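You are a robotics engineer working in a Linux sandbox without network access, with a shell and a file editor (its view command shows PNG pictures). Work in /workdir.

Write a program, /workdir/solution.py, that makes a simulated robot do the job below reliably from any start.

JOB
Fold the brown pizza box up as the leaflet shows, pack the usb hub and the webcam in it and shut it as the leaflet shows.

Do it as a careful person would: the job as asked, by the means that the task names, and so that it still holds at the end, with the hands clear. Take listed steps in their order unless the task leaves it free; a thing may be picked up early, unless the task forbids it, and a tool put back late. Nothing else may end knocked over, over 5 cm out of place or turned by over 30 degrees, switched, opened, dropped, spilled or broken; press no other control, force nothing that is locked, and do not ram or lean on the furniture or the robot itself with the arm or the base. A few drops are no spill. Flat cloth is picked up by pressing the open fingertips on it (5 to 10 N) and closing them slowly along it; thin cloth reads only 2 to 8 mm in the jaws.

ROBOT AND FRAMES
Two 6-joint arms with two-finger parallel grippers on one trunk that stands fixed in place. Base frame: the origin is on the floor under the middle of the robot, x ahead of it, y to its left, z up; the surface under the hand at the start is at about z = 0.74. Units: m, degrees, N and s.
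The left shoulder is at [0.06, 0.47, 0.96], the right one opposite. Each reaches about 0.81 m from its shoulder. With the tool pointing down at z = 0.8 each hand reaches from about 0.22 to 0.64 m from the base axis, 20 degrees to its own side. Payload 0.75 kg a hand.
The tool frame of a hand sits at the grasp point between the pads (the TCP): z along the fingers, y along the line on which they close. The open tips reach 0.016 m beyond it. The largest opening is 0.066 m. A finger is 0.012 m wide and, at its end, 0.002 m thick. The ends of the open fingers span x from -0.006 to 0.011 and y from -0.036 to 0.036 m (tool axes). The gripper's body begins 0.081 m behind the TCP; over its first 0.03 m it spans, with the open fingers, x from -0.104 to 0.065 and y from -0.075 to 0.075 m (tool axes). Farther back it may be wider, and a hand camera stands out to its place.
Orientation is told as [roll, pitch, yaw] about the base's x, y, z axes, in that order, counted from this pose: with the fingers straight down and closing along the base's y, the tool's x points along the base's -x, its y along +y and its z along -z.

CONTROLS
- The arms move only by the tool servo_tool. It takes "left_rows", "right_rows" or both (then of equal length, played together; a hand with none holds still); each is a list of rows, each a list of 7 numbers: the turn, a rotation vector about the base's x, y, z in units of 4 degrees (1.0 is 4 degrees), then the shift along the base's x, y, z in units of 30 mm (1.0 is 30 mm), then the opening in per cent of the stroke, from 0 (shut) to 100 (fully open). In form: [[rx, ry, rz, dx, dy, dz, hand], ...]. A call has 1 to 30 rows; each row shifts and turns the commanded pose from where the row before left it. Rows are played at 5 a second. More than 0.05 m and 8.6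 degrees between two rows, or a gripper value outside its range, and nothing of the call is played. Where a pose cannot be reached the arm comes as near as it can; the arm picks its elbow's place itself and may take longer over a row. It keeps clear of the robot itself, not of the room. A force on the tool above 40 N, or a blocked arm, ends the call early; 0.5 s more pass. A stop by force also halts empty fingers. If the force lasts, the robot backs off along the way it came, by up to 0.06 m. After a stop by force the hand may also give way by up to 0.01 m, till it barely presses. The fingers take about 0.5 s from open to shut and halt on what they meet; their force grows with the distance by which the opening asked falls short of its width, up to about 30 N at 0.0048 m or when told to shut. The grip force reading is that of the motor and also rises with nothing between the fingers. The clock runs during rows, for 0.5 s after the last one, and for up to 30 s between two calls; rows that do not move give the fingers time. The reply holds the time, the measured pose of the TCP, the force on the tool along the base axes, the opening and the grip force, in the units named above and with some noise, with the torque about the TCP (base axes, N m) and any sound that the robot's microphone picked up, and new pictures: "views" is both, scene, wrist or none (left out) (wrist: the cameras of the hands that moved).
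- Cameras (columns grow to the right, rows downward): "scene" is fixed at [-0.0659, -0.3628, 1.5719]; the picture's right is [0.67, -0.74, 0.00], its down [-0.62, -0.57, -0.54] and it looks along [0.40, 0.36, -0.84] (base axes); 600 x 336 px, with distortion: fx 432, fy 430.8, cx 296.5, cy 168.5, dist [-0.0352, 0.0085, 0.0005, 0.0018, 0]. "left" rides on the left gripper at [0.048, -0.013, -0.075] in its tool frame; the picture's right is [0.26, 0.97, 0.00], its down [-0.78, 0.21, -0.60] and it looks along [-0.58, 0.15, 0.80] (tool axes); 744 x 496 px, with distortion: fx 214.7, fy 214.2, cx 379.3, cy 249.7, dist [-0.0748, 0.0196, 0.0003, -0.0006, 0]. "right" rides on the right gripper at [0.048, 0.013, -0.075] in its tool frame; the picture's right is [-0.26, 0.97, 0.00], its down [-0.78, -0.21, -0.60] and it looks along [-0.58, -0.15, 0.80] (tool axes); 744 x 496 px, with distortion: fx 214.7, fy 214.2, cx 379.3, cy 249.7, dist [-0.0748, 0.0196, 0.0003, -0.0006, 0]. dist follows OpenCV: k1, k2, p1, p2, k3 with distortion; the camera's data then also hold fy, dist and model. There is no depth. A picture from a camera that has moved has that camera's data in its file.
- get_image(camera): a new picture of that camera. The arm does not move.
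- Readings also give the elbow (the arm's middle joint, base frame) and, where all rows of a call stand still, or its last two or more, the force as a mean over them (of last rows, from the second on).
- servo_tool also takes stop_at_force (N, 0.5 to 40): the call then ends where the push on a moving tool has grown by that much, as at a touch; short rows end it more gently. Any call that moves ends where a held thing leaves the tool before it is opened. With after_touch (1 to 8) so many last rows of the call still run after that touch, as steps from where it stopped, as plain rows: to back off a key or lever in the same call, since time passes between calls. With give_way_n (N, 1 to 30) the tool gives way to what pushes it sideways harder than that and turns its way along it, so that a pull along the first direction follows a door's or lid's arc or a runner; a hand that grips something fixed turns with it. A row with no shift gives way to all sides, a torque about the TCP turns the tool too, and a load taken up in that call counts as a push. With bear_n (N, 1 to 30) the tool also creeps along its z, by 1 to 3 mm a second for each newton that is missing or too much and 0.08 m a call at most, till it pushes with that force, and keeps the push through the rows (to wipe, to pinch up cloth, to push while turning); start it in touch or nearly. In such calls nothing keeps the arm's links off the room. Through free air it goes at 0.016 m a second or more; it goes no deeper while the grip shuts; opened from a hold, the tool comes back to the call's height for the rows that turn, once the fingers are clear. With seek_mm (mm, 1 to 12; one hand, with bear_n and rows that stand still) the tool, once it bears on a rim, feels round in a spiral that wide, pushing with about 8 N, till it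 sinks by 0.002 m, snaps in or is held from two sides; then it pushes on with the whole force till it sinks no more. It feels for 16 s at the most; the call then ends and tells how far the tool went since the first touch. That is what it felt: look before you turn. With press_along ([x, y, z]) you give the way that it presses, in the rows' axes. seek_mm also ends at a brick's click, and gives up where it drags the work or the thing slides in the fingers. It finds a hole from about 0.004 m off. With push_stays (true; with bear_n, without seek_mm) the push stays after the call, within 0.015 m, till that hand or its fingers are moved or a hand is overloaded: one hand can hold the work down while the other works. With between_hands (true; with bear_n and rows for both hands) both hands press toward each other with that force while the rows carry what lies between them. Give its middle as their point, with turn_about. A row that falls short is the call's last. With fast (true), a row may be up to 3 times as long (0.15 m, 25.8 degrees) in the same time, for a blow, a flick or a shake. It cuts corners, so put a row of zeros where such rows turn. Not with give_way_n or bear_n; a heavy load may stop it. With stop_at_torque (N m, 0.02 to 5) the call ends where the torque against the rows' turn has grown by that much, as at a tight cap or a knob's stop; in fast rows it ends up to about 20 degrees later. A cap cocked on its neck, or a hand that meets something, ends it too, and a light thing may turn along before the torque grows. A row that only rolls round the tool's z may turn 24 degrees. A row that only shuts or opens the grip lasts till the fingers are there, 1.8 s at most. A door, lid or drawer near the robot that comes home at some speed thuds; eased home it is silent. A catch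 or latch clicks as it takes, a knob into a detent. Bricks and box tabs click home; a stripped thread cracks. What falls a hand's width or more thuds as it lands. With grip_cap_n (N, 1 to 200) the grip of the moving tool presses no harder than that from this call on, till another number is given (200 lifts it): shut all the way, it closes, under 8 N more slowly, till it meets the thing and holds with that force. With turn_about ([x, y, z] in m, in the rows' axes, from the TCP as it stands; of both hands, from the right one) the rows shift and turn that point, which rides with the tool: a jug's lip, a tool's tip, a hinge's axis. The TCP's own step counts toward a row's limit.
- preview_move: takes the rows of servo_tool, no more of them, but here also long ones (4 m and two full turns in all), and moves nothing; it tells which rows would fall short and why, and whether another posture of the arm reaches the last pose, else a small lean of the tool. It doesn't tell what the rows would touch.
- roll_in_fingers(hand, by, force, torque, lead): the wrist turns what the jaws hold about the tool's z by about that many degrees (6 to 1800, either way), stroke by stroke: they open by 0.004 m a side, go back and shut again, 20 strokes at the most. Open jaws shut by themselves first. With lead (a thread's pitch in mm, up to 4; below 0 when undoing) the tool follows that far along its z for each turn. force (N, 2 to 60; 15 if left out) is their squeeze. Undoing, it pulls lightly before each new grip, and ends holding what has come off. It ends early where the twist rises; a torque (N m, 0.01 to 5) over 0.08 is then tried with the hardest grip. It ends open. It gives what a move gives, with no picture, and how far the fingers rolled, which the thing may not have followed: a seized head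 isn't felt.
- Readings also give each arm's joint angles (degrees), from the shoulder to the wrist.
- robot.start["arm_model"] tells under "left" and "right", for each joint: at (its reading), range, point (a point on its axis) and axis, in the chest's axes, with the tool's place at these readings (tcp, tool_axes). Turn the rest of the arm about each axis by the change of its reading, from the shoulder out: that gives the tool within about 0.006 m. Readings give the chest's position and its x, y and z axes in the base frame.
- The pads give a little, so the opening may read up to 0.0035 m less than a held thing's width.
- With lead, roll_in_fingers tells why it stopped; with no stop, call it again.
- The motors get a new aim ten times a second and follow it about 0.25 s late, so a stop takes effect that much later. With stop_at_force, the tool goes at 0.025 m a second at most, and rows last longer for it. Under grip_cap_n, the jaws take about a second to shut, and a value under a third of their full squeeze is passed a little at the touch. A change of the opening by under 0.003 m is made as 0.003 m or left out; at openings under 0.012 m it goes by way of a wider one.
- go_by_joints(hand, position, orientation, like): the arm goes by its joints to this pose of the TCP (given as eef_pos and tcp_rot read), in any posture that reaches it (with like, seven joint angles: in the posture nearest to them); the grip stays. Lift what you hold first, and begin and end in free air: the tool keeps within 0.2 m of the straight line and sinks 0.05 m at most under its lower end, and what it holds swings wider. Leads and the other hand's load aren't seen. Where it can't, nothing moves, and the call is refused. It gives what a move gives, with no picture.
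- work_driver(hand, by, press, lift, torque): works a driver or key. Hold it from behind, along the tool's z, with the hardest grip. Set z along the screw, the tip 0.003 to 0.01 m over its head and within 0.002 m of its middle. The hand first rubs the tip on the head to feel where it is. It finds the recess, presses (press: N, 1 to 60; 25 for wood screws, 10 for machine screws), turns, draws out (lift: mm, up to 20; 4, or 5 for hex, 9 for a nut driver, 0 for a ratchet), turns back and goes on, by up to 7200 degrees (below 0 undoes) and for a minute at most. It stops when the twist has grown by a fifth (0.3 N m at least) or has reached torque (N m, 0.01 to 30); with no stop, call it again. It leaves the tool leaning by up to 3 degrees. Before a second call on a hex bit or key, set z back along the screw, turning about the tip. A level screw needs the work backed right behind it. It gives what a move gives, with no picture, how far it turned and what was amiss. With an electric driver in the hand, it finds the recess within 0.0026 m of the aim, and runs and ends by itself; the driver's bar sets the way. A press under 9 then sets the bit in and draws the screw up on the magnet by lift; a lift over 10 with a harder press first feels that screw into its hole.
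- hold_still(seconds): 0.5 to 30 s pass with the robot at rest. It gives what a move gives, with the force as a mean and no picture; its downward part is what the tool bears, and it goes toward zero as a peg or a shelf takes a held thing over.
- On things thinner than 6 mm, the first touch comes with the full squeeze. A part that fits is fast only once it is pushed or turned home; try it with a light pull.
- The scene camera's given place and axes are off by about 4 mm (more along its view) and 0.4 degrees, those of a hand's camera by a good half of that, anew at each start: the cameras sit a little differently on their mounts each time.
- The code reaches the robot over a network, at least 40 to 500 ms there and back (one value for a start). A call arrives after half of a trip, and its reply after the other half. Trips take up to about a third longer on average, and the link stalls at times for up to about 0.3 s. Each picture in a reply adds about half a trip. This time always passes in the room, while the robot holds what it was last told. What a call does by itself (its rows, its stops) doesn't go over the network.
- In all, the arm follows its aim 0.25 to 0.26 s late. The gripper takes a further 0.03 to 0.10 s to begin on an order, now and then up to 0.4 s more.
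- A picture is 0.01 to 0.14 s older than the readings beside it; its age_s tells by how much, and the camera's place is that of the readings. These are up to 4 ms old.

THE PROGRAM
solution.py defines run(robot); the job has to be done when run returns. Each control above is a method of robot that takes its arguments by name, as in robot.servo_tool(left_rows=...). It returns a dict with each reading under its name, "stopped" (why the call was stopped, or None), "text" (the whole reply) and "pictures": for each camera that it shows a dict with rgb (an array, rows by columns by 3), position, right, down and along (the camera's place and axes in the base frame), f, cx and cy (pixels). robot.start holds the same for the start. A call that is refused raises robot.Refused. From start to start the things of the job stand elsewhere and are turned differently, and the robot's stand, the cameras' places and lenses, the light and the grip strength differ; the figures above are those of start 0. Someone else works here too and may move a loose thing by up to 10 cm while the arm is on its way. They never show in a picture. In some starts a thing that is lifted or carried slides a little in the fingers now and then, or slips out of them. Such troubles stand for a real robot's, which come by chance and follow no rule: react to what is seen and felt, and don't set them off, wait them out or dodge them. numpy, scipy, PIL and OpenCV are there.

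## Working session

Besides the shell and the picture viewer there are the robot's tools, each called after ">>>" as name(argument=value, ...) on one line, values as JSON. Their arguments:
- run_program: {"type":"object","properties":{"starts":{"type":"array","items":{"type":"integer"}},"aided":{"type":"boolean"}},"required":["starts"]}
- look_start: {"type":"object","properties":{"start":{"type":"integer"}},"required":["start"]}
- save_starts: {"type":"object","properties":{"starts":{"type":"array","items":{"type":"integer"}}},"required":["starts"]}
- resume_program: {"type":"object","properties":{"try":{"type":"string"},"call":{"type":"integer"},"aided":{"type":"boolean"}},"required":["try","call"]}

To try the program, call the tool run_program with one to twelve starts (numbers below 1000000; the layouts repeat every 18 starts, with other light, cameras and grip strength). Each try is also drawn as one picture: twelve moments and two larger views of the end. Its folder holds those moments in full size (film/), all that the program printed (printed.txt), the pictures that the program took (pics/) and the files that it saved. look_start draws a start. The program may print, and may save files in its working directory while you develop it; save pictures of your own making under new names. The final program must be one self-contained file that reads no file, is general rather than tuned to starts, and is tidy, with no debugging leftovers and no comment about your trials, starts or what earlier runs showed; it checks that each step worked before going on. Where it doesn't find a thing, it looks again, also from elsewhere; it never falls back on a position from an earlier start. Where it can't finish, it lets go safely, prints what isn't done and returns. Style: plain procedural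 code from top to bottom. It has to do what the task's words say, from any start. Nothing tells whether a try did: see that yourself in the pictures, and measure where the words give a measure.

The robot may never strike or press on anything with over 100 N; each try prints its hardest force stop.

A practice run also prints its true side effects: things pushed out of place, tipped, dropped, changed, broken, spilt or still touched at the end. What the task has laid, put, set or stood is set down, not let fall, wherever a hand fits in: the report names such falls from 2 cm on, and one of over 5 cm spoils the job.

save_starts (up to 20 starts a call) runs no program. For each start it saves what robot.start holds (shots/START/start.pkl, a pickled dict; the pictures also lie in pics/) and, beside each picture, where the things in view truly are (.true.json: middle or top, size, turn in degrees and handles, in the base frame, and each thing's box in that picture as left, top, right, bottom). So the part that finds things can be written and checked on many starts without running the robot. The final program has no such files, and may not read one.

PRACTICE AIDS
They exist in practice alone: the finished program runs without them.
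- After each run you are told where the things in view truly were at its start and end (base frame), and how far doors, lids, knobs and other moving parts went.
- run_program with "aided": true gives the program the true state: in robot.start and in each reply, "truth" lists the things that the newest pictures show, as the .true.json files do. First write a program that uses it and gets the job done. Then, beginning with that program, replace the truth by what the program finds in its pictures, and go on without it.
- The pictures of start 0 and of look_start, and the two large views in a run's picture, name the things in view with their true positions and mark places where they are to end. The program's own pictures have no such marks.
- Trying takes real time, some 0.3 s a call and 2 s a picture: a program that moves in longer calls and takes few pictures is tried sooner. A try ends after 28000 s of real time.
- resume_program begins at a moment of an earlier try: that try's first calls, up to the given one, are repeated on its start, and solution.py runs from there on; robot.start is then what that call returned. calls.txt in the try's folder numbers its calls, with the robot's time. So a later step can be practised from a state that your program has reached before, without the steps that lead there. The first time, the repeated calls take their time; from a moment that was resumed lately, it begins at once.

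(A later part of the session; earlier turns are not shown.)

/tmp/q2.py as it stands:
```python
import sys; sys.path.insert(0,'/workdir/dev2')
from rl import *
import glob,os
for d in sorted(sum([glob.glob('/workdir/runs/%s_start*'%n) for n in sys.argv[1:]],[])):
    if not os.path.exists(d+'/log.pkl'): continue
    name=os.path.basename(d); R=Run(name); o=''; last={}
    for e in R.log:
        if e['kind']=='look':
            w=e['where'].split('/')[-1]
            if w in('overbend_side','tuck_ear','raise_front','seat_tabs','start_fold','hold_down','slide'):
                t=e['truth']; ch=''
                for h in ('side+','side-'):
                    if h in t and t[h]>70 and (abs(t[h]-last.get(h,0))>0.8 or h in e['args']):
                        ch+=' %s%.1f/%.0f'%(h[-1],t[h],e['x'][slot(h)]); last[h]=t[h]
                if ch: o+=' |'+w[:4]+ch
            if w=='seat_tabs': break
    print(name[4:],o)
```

>>> run_program(starts=[111,91,124,122,73,125], aided=true)

```text
start 111: the program ran to its end; ended at 337 s after 114 calls; force stops 0; side effects: none; picture: runs/092_start111/film.png
truly, at the start (base frame, m): brown pizza box middle [0.389, 0.125, 0.741], turned -10.0 degrees; usb hub middle [0.444, -0.16, 0.748], turned 149.0 degrees; brown pizza box inside top [0.39, 0.126, 0.743], turned -10.0 degrees; webcam middle [0.245, -0.113, 0.749], turned 78.0 degrees; brown pizza box back wall middle [0.409, 0.23, 0.741], turned to -0.0 degrees (shut 90.0, open 0.0); brown pizza box left side middle [0.284, 0.144, 0.741], turned to -0.0 degrees (shut 90.0, open 0.0); brown pizza box right side middle [0.495, 0.105, 0.741], turned to -0.0 degrees (shut 90.0, open 0.0); brown pizza box left back ear middle [0.303, 0.249, 0.741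], turned to 0.0 degrees (shut 90.0, open 0.0); brown pizza box front wall middle [0.37, 0.019, 0.741], turned to -0.0 degrees (shut 90.0, open 0.0); brown pizza box right back ear middle [0.514, 0.211, 0.741], turned to 0.0 degrees (shut 90.0, open 0.0); brown pizza box wall top middle [0.365, -0.009, 0.741], turned to -0.0 degrees (shut 90.0, open 0.0); brown pizza box left front ear middle [0.265, 0.038, 0.741], turned to -0.0 degrees (shut 90.0, open 0.0); brown pizza box right front ear middle [0.475, 0.0, 0.741], turned to -0.0 degrees (shut 90.0, open 0.0); brown pizza box lid middle [0.427, 0.331, 0.741], turned to 0.0 degrees (shut 90.0, open 0.0); brown pizza box inner wall middle [0.36, -0.037, 0.741], turned to -0.0 degrees (shut 90.0, open 0.0); brown pizza box left lid wing middle [0.332, 0.351, 0.741], turned to 0.0 degrees (shut 90.0, open 0.0)
truly, at the end (base frame, m): brown pizza box middle [0.36, 0.091, 0.741], turned -2.0 degrees; usb hub middle [0.516, -0.131, 0.748], turned 179.0 degrees; brown pizza box inside top [0.36, 0.093, 0.743], turned -2.0 degrees; webcam middle [0.286, -0.134, 0.749], turned -177.0 degrees; brown pizza box wall top middle [0.357, 0.012, 0.793], turned to 80.3 degrees (shut 90.0, open 0.0); brown pizza box inner wall middle [0.357, 0.016, 0.768], turned to 98.8 degrees (shut 90.0, open 0.0); brown pizza box front wall middle [0.357, 0.009, 0.767], turned to 89.5 degrees (shut 90.0, open 0.0); brown pizza box right front ear middle [0.409, 0.011, 0.767], turned to 89.6 degrees (shut 90.0, open 0.0); brown pizza box left front ear middle [0.305, 0.014, 0.767], turned to 89.6 degrees (shut 90.0, open 0.0); brown pizza box back wall middle [0.364, 0.198, 0.742], turned to 0.1 degrees (shut 90.0, open 0.0); brown pizza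 box lid middle [0.368, 0.3, 0.742], turned to -0.1 degrees (shut 90.0, open 0.0); brown pizza box left back ear middle [0.269, 0.198, 0.767], turned to -27.3 degrees (shut 90.0, open 0.0); brown pizza box right back ear middle [0.452, 0.193, 0.767], turned to -13.5 degrees (shut 90.0, open 0.0); brown pizza box right side middle [0.441, 0.088, 0.767], turned to 90.1 degrees (shut 90.0, open 0.0); brown pizza box left side middle [0.278, 0.094, 0.767], turned to 90.0 degrees (shut 90.0, open 0.0); brown pizza box left lid wing middle [0.271, 0.307, 0.742], turned to 0.1 degrees (shut 90.0, open 0.0)
truly, parts that move: brown pizza box back wall turns from 90 (shut) to 0 (open) degrees: -0 at the start, -0 to 0.4 on the way, 0.1 at the end; brown pizza box left side turns from 90 (shut) to 0 (open) degrees: -0 at the start, -0 to 152.7 on the way, 90 at the end; brown pizza box right side turns from 90 (shut) to 0 (open) degrees: -0 at the start, -0 to 147.1 on the way, 90.1 at the end; brown pizza box left back ear turns from 90 (shut) to 0 (open) degrees: 0 at the start, -51.8 to 0.1 on the way, -27.3 at the end; brown pizza box front wall turns from 90 (shut) to 0 (open) degrees: -0 at the start, -0.2 to 90.5 on the way, 89.5 at the end; brown pizza box right back ear turns from 90 (shut) to 0 (open) degrees: 0 at the start, -29 to 0.3 on the way, -13.5 at the end; brown pizza box wall top turns from 90 (shut) to 0 (open) degrees: -0 at the start, -0 to 98.3 on the way, 80.3 at the end; brown pizza box left front ear turns from 90 (shut) to 0 (open) degrees: -0 at the start, -51.9 to 161.2 on the way, 89.6 at the end
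0 survey #0-4 
1 make_room #4-28 
2 raise_sid #28-74 side+ 89/87 side- 91/91 pries 2
3 tuck_fron #74-90 fear+ 86/86 fear- 82/84
4 fold_fron #90-114 front 90/90 top 81/80 inner 98/99 pries 1
cpu 19 of 38

start 91: the program ran to its end; ended at 438 s after 147 calls; force stops 1, the hardest at 40 N; side effects: none; picture: runs/092_start91/film.png
truly, at the start (base frame, m): brown pizza box middle [0.391, 0.166, 0.741], turned -5.0 degrees; usb hub middle [0.425, -0.123, 0.748], turned -62.0 degrees; brown pizza box inside top [0.391, 0.168, 0.743], turned -5.0 degrees; webcam middle [0.338, -0.114, 0.749], turned -91.0 degrees; brown pizza box back wall middle [0.4, 0.273, 0.741], turned to -0.0 degrees (shut 90.0, open 0.0); brown pizza box lid middle [0.409, 0.374, 0.741], turned to 0.0 degrees (shut 90.0, open 0.0); brown pizza box left back ear middle [0.293, 0.282, 0.741], turned to 0.0 degrees (shut 90.0, open 0.0); brown pizza box right back ear middle [0.507, 0.263, 0.741], turned to 0.0 degrees (shut 90.0, open 0.0); brown pizza box left lid wing middle [0.313, 0.386, 0.741], turned to 0.0 degrees (shut 90.0, open 0.0); brown pizza box right lid wing middle [0.506, 0.369, 0.741], turned to 0.0 degrees (shut 90.0, open 0.0); brown pizza box left side middle [0.284, 0.175, 0.741], turned to -0.0 degrees (shut 90.0, open 0.0); brown pizza box inner wall middle [0.376, 0.002, 0.741], turned to -0.0 degrees (shut 90.0, open 0.0); brown pizza box right side middle [0.497, 0.157, 0.741], turned to -0.0 degrees (shut 90.0, open 0.0); brown pizza box wall top middle [0.379, 0.03, 0.741], turned to -0.0 degrees (shut 90.0, open 0.0); memory module middle [0.338, -0.298, 0.769], turned -90.0 degrees; brown pizza box lid flap middle [0.417, 0.471, 0.741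], turned to 0.0 degrees (shut 90.0, open 0.0)
truly, at the end (base frame, m): brown pizza box middle [0.365, 0.083, 0.741], turned -2.0 degrees; usb hub middle [0.519, -0.139, 0.748], turned 180.0 degrees; brown pizza box inside top [0.365, 0.085, 0.743], turned -2.0 degrees; webcam middle [0.287, -0.138, 0.749], turned 179.0 degrees; brown pizza box wall top middle [0.363, 0.005, 0.793], turned to 79.9 degrees (shut 90.0, open 0.0); brown pizza box inner wall middle [0.363, 0.009, 0.769], turned to 99.2 degrees (shut 90.0, open 0.0); brown pizza box front wall middle [0.362, 0.002, 0.767], turned to 89.5 degrees (shut 90.0, open 0.0); brown pizza box back wall middle [0.368, 0.191, 0.741], turned to 0.0 degrees (shut 90.0, open 0.0); brown pizza box left back ear middle [0.275, 0.19, 0.767], turned to -23.1 degrees (shut 90.0, open 0.0); brown pizza box lid middle [0.371, 0.292, 0.741], turned to -0.0 degrees (shut 90.0, open 0.0); brown pizza box right side middle [0.446, 0.081, 0.767], turned to 89.8 degrees (shut 90.0, open 0.0); brown pizza box right back ear middle [0.461, 0.185, 0.767], turned to -24.0 degrees (shut 90.0, open 0.0); brown pizza box left side middle [0.283, 0.086, 0.767], turned to 89.8 degrees (shut 90.0, open 0.0); brown pizza box left lid wing middle [0.274, 0.299, 0.742], turned to 0.1 degrees (shut 90.0, open 0.0); brown pizza box right lid wing middle [0.467, 0.293, 0.742], turned to 0.2 degrees (shut 90.0, open 0.0); brown pizza box lid flap middle [0.374, 0.39, 0.742], turned to 0.0 degrees (shut 90.0, open 0.0)
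truly, parts that move: brown pizza box back wall turns from 90 (shut) to 0 (open) degrees: -0 at the start, -0 to 0.7 on the way, 0 at the end; brown pizza box lid turns from 90 (shut) to 0 (open) degrees: 0 at the start, -0.4 to 0 on the way, -0 at the end; brown pizza box left back ear turns from 90 (shut) to 0 (open) degrees: 0 at the start, -44.9 to 0.1 on the way, -23.1 at the end; brown pizza box right back ear turns from 90 (shut) to 0 (open) degrees: 0 at the start, -47.4 to 0.2 on the way, -24 at the end; brown pizza box left lid wing turns from 90 (shut) to 0 (open) degrees: 0 at the start, 0 to 0.2 on the way, 0.1 at the end; brown pizza box right lid wing turns from 90 (shut) to 0 (open) degrees: 0 at the start, 0 to 0.2 on the way, 0.2 at the end; brown pizza box left side turns from 90 (shut) to 0 (open) degrees: -0 at the start, -0 to 150.8 on the way, 89.8 at the end; brown pizza box inner wall turns from 90 (shut) to 0 (open) degrees: -0 at the start, -0 to 110.9 on the way, 99.2 at the end
0 survey #0-4 
 ? #25 L7 make_room/bring r share 0.54/28
 ? #26 L9 make_room/bring sr share 0.82/174 searched
1 make_room #4-29 
2 raise_sid #29-83 side+ 90/89 side- 89/90 pries 3
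 ? #89 L34 /tuck_ear/aim_at r share 0.40/139
 ? #90 L36 /tuck_ear/aim_at sr share 0.80/361 searched
3 tuck_fron #83-101 fear+ 86/87 fear- 86/87
!! #120 TROUBLE a move was cut short: stopped in row 4 (left hand): the force on the tool passed its limit at 40 N ( @ persist/fold_front/seat_tabs/go/play
 ! #130 L45  front 103 T90; top 6 T70; inner 7 T109
 ? #132 L47 t_ears/hold_down l share 0.32/63
 ? #133 L49 t_ears/hold_down ls share 0.64/257 searched
4 fold_fron #101-147 front 89/90 top 81/80 inner 98/99 pries 1
cpu 40 of 60

start 124: the program ran to its end; ended at 369 s after 121 calls; force stops 0; side effects: none; picture: runs/092_start124/film.png
truly, at the start (base frame, m): brown pizza box middle [0.366, 0.171, 0.741], turned -14.0 degrees; usb hub middle [0.323, -0.109, 0.748], turned 130.0 degrees; brown pizza box inside top [0.367, 0.173, 0.743], turned -14.0 degrees; webcam middle [0.442, -0.08, 0.749], turned -71.0 degrees; hard disk middle [0.455, -0.248, 0.789], turned -90.0 degrees; memory module middle [0.338, -0.248, 0.769], turned -90.0 degrees; hard disk middle [0.455, -0.292, 0.789], turned -90.0 degrees; slotted holder middle [0.387, -0.27, 0.754], turned -90.0 degrees; brown pizza box inner wall middle [0.327, 0.011, 0.741], turned to 0.0 degrees (shut 90.0, open 0.0); memory module middle [0.338, -0.292, 0.769], turned -90.0 degrees; brown pizza box right side middle [0.47, 0.146, 0.741], turned to -0.0 degrees (shut 90.0, open 0.0); brown pizza box back wall middle [0.392, 0.276, 0.741], turned to -0.0 degrees (shut 90.0, open 0.0); brown pizza box right front ear middle [0.445, 0.042, 0.741], turned to -0.0 degrees (shut 90.0, open 0.0); wireless card middle [0.275, -0.27, 0.77], turned -90.0 degrees; brown pizza box wall top middle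 [0.334, 0.039, 0.741], turned to -0.0 degrees (shut 90.0, open 0.0); brown pizza box left side middle [0.262, 0.197, 0.741], turned to -0.0 degrees (shut 90.0, open 0.0)
truly, at the end (base frame, m): brown pizza box middle [0.364, 0.093, 0.741], turned 0.0 degrees; usb hub middle [0.29, -0.139, 0.748], turned 1.0 degrees; brown pizza box inside top [0.364, 0.095, 0.743], turned 0.0 degrees; webcam middle [0.529, -0.116, 0.749], turned -180.0 degrees; brown pizza box wall top middle [0.364, 0.015, 0.793], turned to 80.1 degrees (shut 90.0, open 0.0); brown pizza box inner wall middle [0.364, 0.018, 0.768], turned to 99.0 degrees (shut 90.0, open 0.0); brown pizza box front wall middle [0.364, 0.011, 0.767], turned to 89.5 degrees (shut 90.0, open 0.0); brown pizza box left front ear middle [0.312, 0.015, 0.767], turned to 89.6 degrees (shut 90.0, open 0.0); brown pizza box back wall middle [0.364, 0.2, 0.742], turned to 0.0 degrees (shut 90.0, open 0.0); brown pizza box left back ear middle [0.274, 0.199, 0.767], turned to -16.9 degrees (shut 90.0, open 0.0); brown pizza box lid middle [0.364, 0.302, 0.742], turned to -0.0 degrees (shut 90.0, open 0.0); brown pizza box left side middle [0.282, 0.093, 0.767], turned to 89.5 degrees (shut 90.0, open 0.0); brown pizza box right side middle [0.445, 0.093, 0.767], turned to 89.9 degrees (shut 90.0, open 0.0); brown pizza box right back ear middle [0.457, 0.197, 0.767], turned to -25.1 degrees (shut 90.0, open 0.0); brown pizza box left lid wing middle [0.267, 0.306, 0.742], turned to 0.2 degrees (shut 90.0, open 0.0); brown pizza box right lid wing middle [0.46, 0.306, 0.742], turned to 0.1 degrees (shut 90.0, open 0.0)
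truly, parts that move: brown pizza box inner wall turns from 90 (shut) to 0 (open) degrees: 0 at the start, 0 to 110.6 on the way, 99 at the end; brown pizza box right side turns from 90 (shut) to 0 (open) degrees: -0 at the start, -0 to 152.2 on the way, 89.9 at the end; brown pizza box back wall turns from 90 (shut) to 0 (open) degrees: -0 at the start, -0 to 0.1 on the way, 0 at the end; brown pizza box right front ear turns from 90 (shut) to 0 (open) degrees: -0 at the start, -49.9 to 159.3 on the way, 89.6 at the end; brown pizza box wall top turns from 90 (shut) to 0 (open) degrees: -0 at the start, -0.2 to 97.7 on the way, 80.1 at the end; brown pizza box left side turns from 90 (shut) to 0 (open) degrees: -0 at the start, -0 to 148.2 on the way, 89.5 at the end; brown pizza box front wall turns from 90 (shut) to 0 (open) degrees: -0 at the start, -0.2 to 90.5 on the way, 89.5 at the end; brown pizza box right back ear turns from 90 (shut) to 0 (open) degrees: 0 at the start, -49.9 to 0.3 on the way, -25.1 at the end
0 survey #0-4 
1 make_room #4-28 
 ? #61 L25 aise_sides/slide r share 0.53/143
 ? #62 L27 aise_sides/slide sr share 0.83/237 searched
2 raise_sid #28-81 side+ 91/90 side- 88/88 pries 2
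 ? #87 L37 /tuck_ear/aim_at r share 0.48/139
 ? #88 L39 /tuck_ear/aim_at sr share 0.89/338 searched
3 tuck_fron #81-99 fear+ 84/84 fear- 87/88
4 fold_fron #99-121 front 89/90 top 81/80 inner 98/99 pries 1
cpu 22 of 41

start 122: the program ran to its end; ended at 322 s after 109 calls; force stops 0; side effects: none; picture: runs/092_start122/film.png
truly, at the start (base frame, m): brown pizza box middle [0.44, 0.017, 0.741], turned 12.0 degrees; usb hub middle [0.568, -0.232, 0.748], turned -82.0 degrees; brown pizza box inside top [0.44, 0.019, 0.743], turned 12.0 degrees; webcam middle [0.344, -0.219, 0.749], turned 72.0 degrees; brown pizza box left back ear middle [0.313, 0.099, 0.741], turned to 0.0 degrees (shut 90.0, open 0.0); brown pizza box left front ear middle [0.358, -0.11, 0.741], turned to -0.0 degrees (shut 90.0, open 0.0); brown pizza box left side middle [0.336, -0.005, 0.741], turned to -0.0 degrees (shut 90.0, open 0.0); brown pizza box left lid wing middle [0.301, 0.205, 0.741], turned to 0.0 degrees (shut 90.0, open 0.0); memory module middle [0.388, -0.348, 0.769], turned -90.0 degrees; brown pizza box back wall middle [0.418, 0.122, 0.741], turned to -0.0 degrees (shut 90.0, open 0.0); wireless card middle [0.325, -0.37, 0.77], turned -90.0 degrees; brown pizza box inner wall middle [0.475, -0.144, 0.741], turned to -0.0 degrees (shut 90.0, open 0.0); brown pizza box wall top middle [0.469, -0.116, 0.741], turned to -0.0 degrees (shut 90.0, open 0.0); brown pizza box front wall middle [0.463, -0.088, 0.741], turned to -0.0 degrees (shut 90.0, open 0.0); brown pizza box lid middle [0.396, 0.222, 0.741], turned to 0.0 degrees (shut 90.0, open 0.0); memory module middle [0.388, -0.392, 0.769], turned -90.0 degrees
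truly, at the end (base frame, m): brown pizza box middle [0.359, 0.096, 0.741], turned -2.0 degrees; usb hub middle [0.568, -0.232, 0.748], turned -82.0 degrees; brown pizza box inside top [0.36, 0.098, 0.743], turned -2.0 degrees; webcam middle [0.344, -0.219, 0.749], turned 72.0 degrees; brown pizza box wall top middle [0.357, 0.017, 0.793], turned to 80.4 degrees (shut 90.0, open 0.0); brown pizza box inner wall middle [0.357, 0.021, 0.768], turned to 98.7 degrees (shut 90.0, open 0.0); brown pizza box front wall middle [0.357, 0.014, 0.767], turned to 89.5 degrees (shut 90.0, open 0.0); brown pizza box right front ear middle [0.41, 0.016, 0.767], turned to 89.6 degrees (shut 90.0, open 0.0); brown pizza box left front ear middle [0.305, 0.019, 0.767], turned to 89.6 degrees (shut 90.0, open 0.0); brown pizza box left back ear middle [0.272, 0.204, 0.767], turned to -17.0 degrees (shut 90.0, open 0.0); brown pizza box back wall middle [0.362, 0.203, 0.742], turned to 0.0 degrees (shut 90.0, open 0.0); brown pizza box right side middle [0.441, 0.094, 0.767], turned to 90.0 degrees (shut 90.0, open 0.0); brown pizza box lid middle [0.365, 0.305, 0.742], turned to -0.0 degrees (shut 90.0, open 0.0); brown pizza box right back ear middle [0.457, 0.197, 0.767], turned to -27.5 degrees (shut 90.0, open 0.0); brown pizza box left side middle [0.278, 0.098, 0.767], turned to 89.7 degrees (shut 90.0, open 0.0); brown pizza box left lid wing middle [0.269, 0.311, 0.742], turned to 0.1 degrees (shut 90.0, open 0.0)
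truly, parts that move: brown pizza box left back ear turns from 90 (shut) to 0 (open) degrees: 0 at the start, -34.6 to 0.3 on the way, -17 at the end; brown pizza box left front ear turns from 90 (shut) to 0 (open) degrees: -0 at the start, -34.6 to 159.9 on the way, 89.6 at the end; brown pizza box left side turns from 90 (shut) to 0 (open) degrees: -0 at the start, -0 to 148.3 on the way, 89.7 at the end; brown pizza box left lid wing turns from 90 (shut) to 0 (open) degrees: 0 at the start, 0 to 0.1 on the way, 0.1 at the end; brown pizza box back wall turns from 90 (shut) to 0 (open) degrees: -0 at the start, -0 to 0.1 on the way, 0 at the end; brown pizza box inner wall turns from 90 (shut) to 0 (open) degrees: -0 at the start, -0 to 109.4 on the way, 98.7 at the end; brown pizza box wall top turns from 90 (shut) to 0 (open) degrees: -0 at the start, -0.2 to 98.2 on the way, 80.4 at the end; brown pizza box front wall turns from 90 (shut) to 0 (open) degrees: -0 at the start, -0.2 to 90.5 on the way, 89.5 at the end
0 survey #0-4 
1 make_room #4-6 
2 raise_sid #6-63 side+ 91/90 side- 89/88 pries 2
3 tuck_fron #63-83 fear+ 85/87 fear- 85/87
 ? #84 L45 front_ears/slide l share 0.52/67
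 ? #85 L47 front_ears/slide sl share 0.81/190 searched
4 fold_fron #83-109 front 89/90 top 81/80 inner 98/99 pries 1
cpu 22 of 36

start 73: the program ran to its end; ended at 372 s after 119 calls; force stops 0; side effects: none; picture: runs/092_start73/film.png
truly, at the start (base frame, m): brown pizza box middle [0.391, 0.166, 0.741], turned -5.0 degrees; usb hub middle [0.425, -0.124, 0.748], turned -62.0 degrees; brown pizza box inside top [0.391, 0.168, 0.743], turned -5.0 degrees; webcam middle [0.338, -0.114, 0.749], turned -91.0 degrees; brown pizza box back wall middle [0.4, 0.273, 0.741], turned to -0.0 degrees (shut 90.0, open 0.0); brown pizza box left back ear middle [0.293, 0.282, 0.741], turned to 0.0 degrees (shut 90.0, open 0.0); brown pizza box lid middle [0.409, 0.374, 0.741], turned to 0.0 degrees (shut 90.0, open 0.0); brown pizza box left side middle [0.284, 0.175, 0.741], turned to -0.0 degrees (shut 90.0, open 0.0); brown pizza box right back ear middle [0.507, 0.263, 0.741], turned to 0.0 degrees (shut 90.0, open 0.0); brown pizza box left lid wing middle [0.313, 0.386, 0.741], turned to 0.0 degrees (shut 90.0, open 0.0); brown pizza box right side middle [0.497, 0.157, 0.741], turned to -0.0 degrees (shut 90.0, open 0.0); brown pizza box right lid wing middle [0.506, 0.369, 0.741], turned to 0.0 degrees (shut 90.0, open 0.0); brown pizza box front wall middle [0.381, 0.059, 0.741], turned to -0.0 degrees (shut 90.0, open 0.0); brown pizza box lid flap middle [0.418, 0.471, 0.741], turned to 0.0 degrees (shut 90.0, open 0.0); brown pizza box left front ear middle [0.275, 0.068, 0.741], turned to -0.0 degrees (shut 90.0, open 0.0); brown pizza box inner wall middle [0.376, 0.002, 0.741], turned to -0.0 degrees (shut 90.0, open 0.0)
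truly, at the end (base frame, m): brown pizza box middle [0.367, 0.093, 0.741], turned -2.0 degrees; usb hub middle [0.521, -0.141, 0.748], turned -179.0 degrees; brown pizza box inside top [0.367, 0.095, 0.743], turned -2.0 degrees; webcam middle [0.293, -0.138, 0.749], turned 179.0 degrees; brown pizza box wall top middle [0.365, 0.015, 0.793], turned to 79.6 degrees (shut 90.0, open 0.0); brown pizza box inner wall middle [0.365, 0.019, 0.769], turned to 99.4 degrees (shut 90.0, open 0.0); brown pizza box front wall middle [0.365, 0.012, 0.767], turned to 89.5 degrees (shut 90.0, open 0.0); brown pizza box right front ear middle [0.417, 0.014, 0.766], turned to 89.6 degrees (shut 90.0, open 0.0); brown pizza box left front ear middle [0.312, 0.016, 0.768], turned to 89.9 degrees (shut 90.0, open 0.0); brown pizza box left back ear middle [0.279, 0.201, 0.767], turned to -17.2 degrees (shut 90.0, open 0.0); brown pizza box back wall middle [0.37, 0.201, 0.742], turned to 0.0 degrees (shut 90.0, open 0.0); brown pizza box lid middle [0.373, 0.302, 0.742], turned to -0.0 degrees (shut 90.0, open 0.0); brown pizza box right side middle [0.448, 0.091, 0.767], turned to 91.2 degrees (shut 90.0, open 0.0); brown pizza box left side middle [0.285, 0.095, 0.767], turned to 88.5 degrees (shut 90.0, open 0.0); brown pizza box right back ear middle [0.466, 0.193, 0.767], turned to -32.3 degrees (shut 90.0, open 0.0); brown pizza box left lid wing middle [0.276, 0.308, 0.742], turned to 0.1 degrees (shut 90.0, open 0.0)
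truly, parts that move: brown pizza box back wall turns from 90 (shut) to 0 (open) degrees: -0 at the start, -0 to 1 on the way, 0 at the end; brown pizza box left back ear turns from 90 (shut) to 0 (open) degrees: 0 at the start, -34.7 to 0.2 on the way, -17.2 at the end; brown pizza box lid turns from 90 (shut) to 0 (open) degrees: 0 at the start, -0.2 to 0 on the way, -0 at the end; brown pizza box left side turns from 90 (shut) to 0 (open) degrees: -0 at the start, -0 to 148.3 on the way, 88.5 at the end; brown pizza box right back ear turns from 90 (shut) to 0 (open) degrees: 0 at the start, -60.5 to 0.3 on the way, -32.3 at the end; brown pizza box left lid wing turns from 90 (shut) to 0 (open) degrees: 0 at the start, 0 to 0.1 on the way, 0.1 at the end; brown pizza box right side turns from 90 (shut) to 0 (open) degrees: -0 at the start, -0 to 155.3 on the way, 91.2 at the end; brown pizza box right lid wing turns from 90 (shut) to 0 (open) degrees: 0 at the start, 0 to 0.2 on the way, 0.2 at the end
0 survey #0-4 
1 make_room #4-28 
2 raise_sid #28-75 side+ 92/92 side- 89/88 pries 2
3 tuck_fron #75-93 fear+ 89/88 fear- 87/88
4 fold_fron #93-119 front 89/90 top 81/80 inner 97/99 pries 1
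cpu 20 of 38

start 125: the program ran to its end; ended at 398 s after 132 calls; force stops 0; side effects: none; picture: runs/092_start125/film.png
truly, at the start (base frame, m): brown pizza box middle [0.442, 0.238, 0.741], turned 12.0 degrees; usb hub middle [0.47, -0.063, 0.748], turned -67.0 degrees; brown pizza box inside top [0.442, 0.24, 0.743], turned 12.0 degrees; webcam middle [0.289, -0.14, 0.749], turned 91.0 degrees; brown pizza box back wall middle [0.419, 0.343, 0.741], turned to -0.0 degrees (shut 90.0, open 0.0); brown pizza box left back ear middle [0.315, 0.32, 0.741], turned to 0.0 degrees (shut 90.0, open 0.0); brown pizza box left front ear middle [0.36, 0.11, 0.741], turned to -0.0 degrees (shut 90.0, open 0.0); brown pizza box left side middle [0.337, 0.215, 0.741], turned to -0.0 degrees (shut 90.0, open 0.0); wireless card middle [0.325, -0.27, 0.77], turned -90.0 degrees; memory module middle [0.388, -0.248, 0.769], turned -90.0 degrees; brown pizza box right back ear middle [0.524, 0.365, 0.741], turned to 0.0 degrees (shut 90.0, open 0.0); brown pizza box lid middle [0.397, 0.443, 0.741], turned to 0.0 degrees (shut 90.0, open 0.0); brown pizza box right side middle [0.547, 0.261, 0.741], turned to -0.0 degrees (shut 90.0, open 0.0); brown pizza box left lid wing middle [0.302, 0.425, 0.741], turned to 0.0 degrees (shut 90.0, open 0.0); brown pizza box front wall middle [0.465, 0.133, 0.741], turned to -0.0 degrees (shut 90.0, open 0.0); memory module middle [0.388, -0.292, 0.769], turned -90.0 degrees
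truly, at the end (base frame, m): brown pizza box middle [0.366, 0.089, 0.741], turned 1.0 degrees; usb hub middle [0.408, -0.175, 0.748], turned -180.0 degrees; brown pizza box inside top [0.366, 0.091, 0.743], turned 1.0 degrees; webcam middle [0.513, -0.151, 0.749], turned 1.0 degrees; brown pizza box wall top middle [0.367, 0.011, 0.793], turned to 79.7 degrees (shut 90.0, open 0.0); brown pizza box inner wall middle [0.366, 0.015, 0.769], turned to 99.3 degrees (shut 90.0, open 0.0); brown pizza box front wall middle [0.367, 0.008, 0.767], turned to 89.5 degrees (shut 90.0, open 0.0); brown pizza box right front ear middle [0.419, 0.012, 0.767], turned to 89.6 degrees (shut 90.0, open 0.0); brown pizza box left front ear middle [0.314, 0.01, 0.768], turned to 89.6 degrees (shut 90.0, open 0.0); brown pizza box back wall middle [0.364, 0.197, 0.741], turned to 0.0 degrees (shut 90.0, open 0.0); brown pizza box left back ear middle [0.266, 0.19, 0.767], turned to -34.3 degrees (shut 90.0, open 0.0); brown pizza box lid middle [0.363, 0.299, 0.741], turned to -0.0 degrees (shut 90.0, open 0.0); brown pizza box right side middle [0.447, 0.09, 0.767], turned to 90.0 degrees (shut 90.0, open 0.0); brown pizza box left side middle [0.284, 0.089, 0.767], turned to 88.7 degrees (shut 90.0, open 0.0); brown pizza box left lid wing middle [0.267, 0.301, 0.742], turned to 0.1 degrees (shut 90.0, open 0.0); brown pizza box right back ear middle [0.459, 0.194, 0.767], turned to -27.6 degrees (shut 90.0, open 0.0)
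truly, parts that move: brown pizza box back wall turns from 90 (shut) to 0 (open) degrees: -0 at the start, -0 to 0.5 on the way, 0 at the end; brown pizza box left back ear turns from 90 (shut) to 0 (open) degrees: 0 at the start, -62.5 to 0.2 on the way, -34.3 at the end; brown pizza box left front ear turns from 90 (shut) to 0 (open) degrees: -0 at the start, -62.5 to 160.3 on the way, 89.6 at the end; brown pizza box left side turns from 90 (shut) to 0 (open) degrees: -0 at the start, -0 to 155.9 on the way, 88.7 at the end; brown pizza box right back ear turns from 90 (shut) to 0 (open) degrees: 0 at the start, -53.2 to 0.2 on the way, -27.6 at the end; brown pizza box lid turns from 90 (shut) to 0 (open) degrees: 0 at the start, -0.1 to 0 on the way, -0 at the end; brown pizza box right side turns from 90 (shut) to 0 (open) degrees: -0 at the start, -0 to 153.1 on the way, 90 at the end; brown pizza box left lid wing turns from 90 (shut) to 0 (open) degrees: 0 at the start, 0 to 0.2 on the way, 0.1 at the end
0 survey #0-4 
1 make_room #4-29 
 ? #32 L11 lace_blank/slide l share 0.34/76
 ? #33 L13 lace_blank/slide sl share 0.96/218 searched
2 raise_sid #29-85 side+ 92/91 side- 92/93 pries 2
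3 tuck_fron #85-103 fear+ 86/88 fear- 89/89
4 fold_fron #103-132 front 89/90 top 81/80 inner 98/99 pries 1
cpu 22 of 42
```

```bash
cd /workdir/dev2; python3 /tmp/q2.py 092; python3 /tmp/r8.py 092; python3 rl.py 092_start91 84 92;  python3 rl.py 092_start91 110 121; python3 rl.py 092_start124 57 63;  python3 rl.py 092_start124 84 88
```

```text
start111  |over +87.6/88 |over -91.0/91 |tuck +82.3/85 |tuck +87.9/90 |tuck -90.0/89 |seat +90.1/88
start122  |over +91.1/90 |over -88.4/89 |slid +90.2/91 |tuck +91.0/93 |tuck -88.7/88 |rais +89.8/92 |seat -89.7/89
start124  |over +90.7/91 |slid +89.7/91 |over -88.4/89 |slid +81.6/91 |tuck +79.1/82 |tuck +91.1/94 |tuck -88.7/89 |rais +88.0/93 |seat +89.9/92
start125  |over +91.2/92 |over -93.1/92 |tuck +89.7/91 |tuck -90.2/90 |star -89.0/90
start73  |over +92.5/93 |over -88.5/89 |tuck +91.3/94 |tuck -88.8/89
start91  |over +90.3/91 |slid +89.4/91 |over -90.0/90 |slid +85.1/90 |tuck +80.2/83 |tuck +90.6/93 |tuck -90.3/90
111  | l s87,90 e86,88 f41,3,4 (-8 -4) (-5 -1) (1 3) w19.2(-73 18) click@3 ->80,99
122  | r s90,88 e87,87 f43,1,7 (-5 -6) (-2 -2) (3 3) w17.1(-71 18) click@3 ->80,99
124  | r s88,89 e86,88 f43,1,7 (-6 -6) (-3 -6) (5 1) w8.1(-73 17) click@2 ->80,99
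125  | r s90,89 e88,89 f44,1,5 (-4 -4) (-0 -1) (4 1) w8.2(-75 16) click@7 ->80,99
73  | r s91,88 e88,88 f43,1,8 (-4 -4) (-1 -3) (3 2) w8.2(-74 17) click@5 ->80,99
91  | r s90,90 e87,87 f43,1,7 (-5 -6) (-1 -4) (4 -0) w8.0(-75 14) (-6 0) (-6 -9) (-5 -7) (-2 -0) click@11 ->80,99
#84 ars/hold_down/aim_at 248 l tip(-73 68 62) off(-58 -34 6) rot(23.2 54.9 71.4) F(1 -1 4)/(0 0 0) w54.0 
#85 ars/hold_down/aim_at 252 l tip(-11 106 57) off(4 5 1) rot(0.1 -0.1 1.2) F(-0 1 3)/(0 0 0) w54.0 
   L31 l 0.78/140 box(393 100 -2)(390 102 -2 0) fear+ -10/-24 fear- -10/-23
#86 front_ears/hold_down 255 l tip(-14 58 6) off(1 3 2) rot(0.0 -0.2 0.2) F(-6 5 23)/(0 0 -12) w54.4 
   L32 l 0.64/95 box(394 99 -2)(392 99 -2 0) fear+ -10/-24 fear- -10/-23
#87 uck_front_ears/slide 258 l tip(-46 45 6) off(-5 -2 2) rot(0.3 -0.3 -1.3) F(9 0 6)/(-5 -2 -9) w53.6 
   L33 l 0.69/88 box(368 85 -3)(366 86 -2 0) side+ 90/85 fear+ -10/-24 fear- -10/-23
#88 uck_front_ears/slide 260 l tip(-20 60 7) off(-0 0 2) rot(0.2 -0.5 -0.5) F(6 -5 13)/(0 0 -17) w53.6 
#89 ears/tuck_ear/aim_at 261 r tip(70 -143 69) off(-1 3 1) rot(0.7 0.3 -0.2) F(7 8 -4)/(0 0 0) w66.0 
   L34 r 0.40/139 box(369 84 -2)(365 87 -2 0) side+ 90/80 fear+ -9/-25 fear- -10/-23
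   L35 sr 0.80/362 box(369 84 -2)(365 87 -2 0) fear- -10/-23
   L36 sr 0.80/361 box(369 84 -2)(365 87 -2 0) fear- -9/-23
   L37 r 0.77/145 box(368 82 -2)(365 87 -2 0) fear+ -24/-25 fear- -13/-23
#91 _front_ears/tuck_ear 268 r tip(32 -111 18) off(-33 -74 2) rot(1.9 23.7 0.3) F(-4 -7 2)/(0 0 0) w39.2 
#92 _front_ears/tuck_ear 272 r tip(60 -33 22) off(-5 4 5) rot(0.9 0.3 1.7) F(-4 -7 4)/(0 0 0) w0.0 
#110 t/raise_front/settle 330 r tip(-2 -198 46) off(2 4 2) rot(0.6 0.5 0.1) F(6 6 -5)/(0 0 0) w46.0 
#111 t/raise_front/settle 331 r tip(-6 -183 16) off(-2 -1 -0) rot(0.3 0.0 0.1) F(-5 -7 4)/(0 0 0) w46.0 
#112 ld_front/raise_front 337 r tip(-0 -52 109) off(4 -3 -4) rot(-0.5 -0.8 -0.9) F(-6 -10 1)/(0 0 0) w46.0 
#113 ld_front/raise_front 341 r tip(-2 -166 115) off(2 1 1) rot(-0.2 -0.3 -0.1) F(6 7 -5)/(0 0 0) w46.0 
   L44 r 0.91/153 box(364 87 -2)(363 90 -2 0) front 42/43 top 3/1 inner 8/7
#114 uck_front_ears/slide 346 l tip(-19 63 6) off(-0 0 2) rot(0.1 -0.3 -0.4) F(7 -7 12)/(0 0 -17) w53.6 
#115 old_front/roll_front 348 r tip(-4 -189 94) off(0 1 2) rot(-0.0 0.2 0.1) F(7 6 -4)/(0 0 0) w0.0 
#116 old_front/roll_front 354 r tip(-4 -68 34) off(-0 -5 -6) rot(-0.0 -0.1 -0.7) F(-5 -9 5)/(0 0 -3) w51.6 
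#117 old_front/roll_front 356 r tip(-6 -64 19) off(-2 -1 -4) rot(0.4 -0.3 -0.3) F(-6 -9 5)/(0 0 -2) w43.6 
#118 old_front/roll_front 358 r tip(-8 -68 14) off(-4 4 -0) rot(1.1 -0.8 0.1) F(8 14 1)/(0 0 -1) w26.8 
#119 fold_front/seat_tabs 360 r tip(-7 -75 14) off(-3 3 3) rot(0.8 -0.9 0.2) F(5 13 4)/(0 0 0) w8.0 
#120 fold_front/seat_tabs 362 r tip(-7 -75 11) off(-3 3 0) rot(0.9 -1.0 0.5) F(-0 1 1)/(0 -10 0) w10.0 stopped in row 4 (left hand): the force on the tool passed i
#121 ff/back_off/try_move 363 l tip(-19 65 7) off(0 0 0) rot(0.2 -0.5 0.7) F(2 -1 0)/(0 0 0) w66.0 
#57 and_up/overbend_side 168 l tip(70 49 86) off(-2 -1 0) rot(0.2 0.5 -0.4) F(1 -0 -6)/(0 0 0) w65.9 
   L21 l 0.86/148 box(338 103 -3)(340 106 -3 0) side+ 91/91 fear+ 0/-26 bear+ 0/-26
   L22 l 0.95/153 box(337 103 -3)(340 106 -3 0) fear+ -9/-26 bear+ -25/-26
#58 raise_sides/withdraw 173 r tip(-13 -105 50) off(2 2 0) rot(0.2 -0.1 -0.2) F(4 8 -6)/(0 0 0) w54.4 
#59 des/hold_down/aim_at 174 r tip(15 -110 57) off(-0 -1 0) rot(-0.0 0.4 -0.4) F(-5 -5 3)/(0 0 0) w54.4 
   L23 r 0.66/176 box(337 103 -3)(340 105 -3 0) fear+ -9/-26
#60 aise_sides/hold_down 177 r tip(14 -63 6) off(-1 -0 2) rot(0.4 -0.2 0.0) F(-3 -8 23)/(0 0 -12) w54.4 
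   L24 r 0.82/160 box(338 103 -3)(342 108 -3 0) fear+ -9/-26
#61 raise_sides/slide 181 r tip(78 -69 6) off(2 -1 1) rot(0.7 1.2 -1.4) F(-12 -6 16)/(5 -0 -9) w53.3 
   L25 r 0.53/143 box(390 98 -0)(382 102 -1 0) fear+ -9/-26
   L26 sr 0.83/237 box(383 97 -1)(383 102 -1 0) fear+ -9/-26
   L27 sr 0.83/237 box(381 98 -1)(383 102 -1 0) fear+ -9/-26
#63 raise_sides/slide 184 r tip(47 -68 6) off(-1 1 1) rot(0.7 1.0 -0.7) F(-12 -4 17)/(5 -1 -9) w53.3 
   L28 r 0.65/136 box(397 99 -1)(395 102 0 0) fear+ -9/-26
#84 front_ears/hold_down 254 l tip(-15 58 5) off(-0 3 1) rot(0.1 -0.1 -0.2) F(-6 6 24)/(0 0 -12) w53.6 
   L35 l 0.61/89 box(400 100 -2)(399 101 -2 0) fear+ -9/-26 fear- -9/-17
#85 uck_front_ears/slide 257 l tip(-53 44 6) off(-7 -0 1) rot(0.7 -0.3 -1.5) F(8 0 6)/(-5 -2 -9) w54.0 
   L36 l 0.72/87 box(369 87 -2)(369 88 -2 0) side+ 91/82 fear+ -9/-26 fear- -9/-17
#86 uck_front_ears/slide 259 l tip(-24 59 6) off(-1 1 1) rot(0.4 -0.5 -0.6) F(7 -6 10)/(0 0 -16) w53.6 
#87 ears/tuck_ear/aim_at 261 r tip(70 -144 72) off(-1 2 5) rot(0.9 -0.1 0.4) F(5 4 -5)/(0 0 0) w65.9 
   L37 r 0.48/139 box(370 86 -2)(369 90 -1 0) side+ 90/79 fear+ -9/-25 fear- -12/-17
   L38 sr 0.75/314 box(369 85 -1)(369 90 -1 0) side+ 89/79 fear+ -9/-25 fear- -12/-17
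   L39 sr 0.89/338 box(370 85 -1)(369 90 -1 0) fear- -12/-17
   L40 r 0.84/147 box(370 86 -1)(369 90 -1 0) fear+ -24/-25
```

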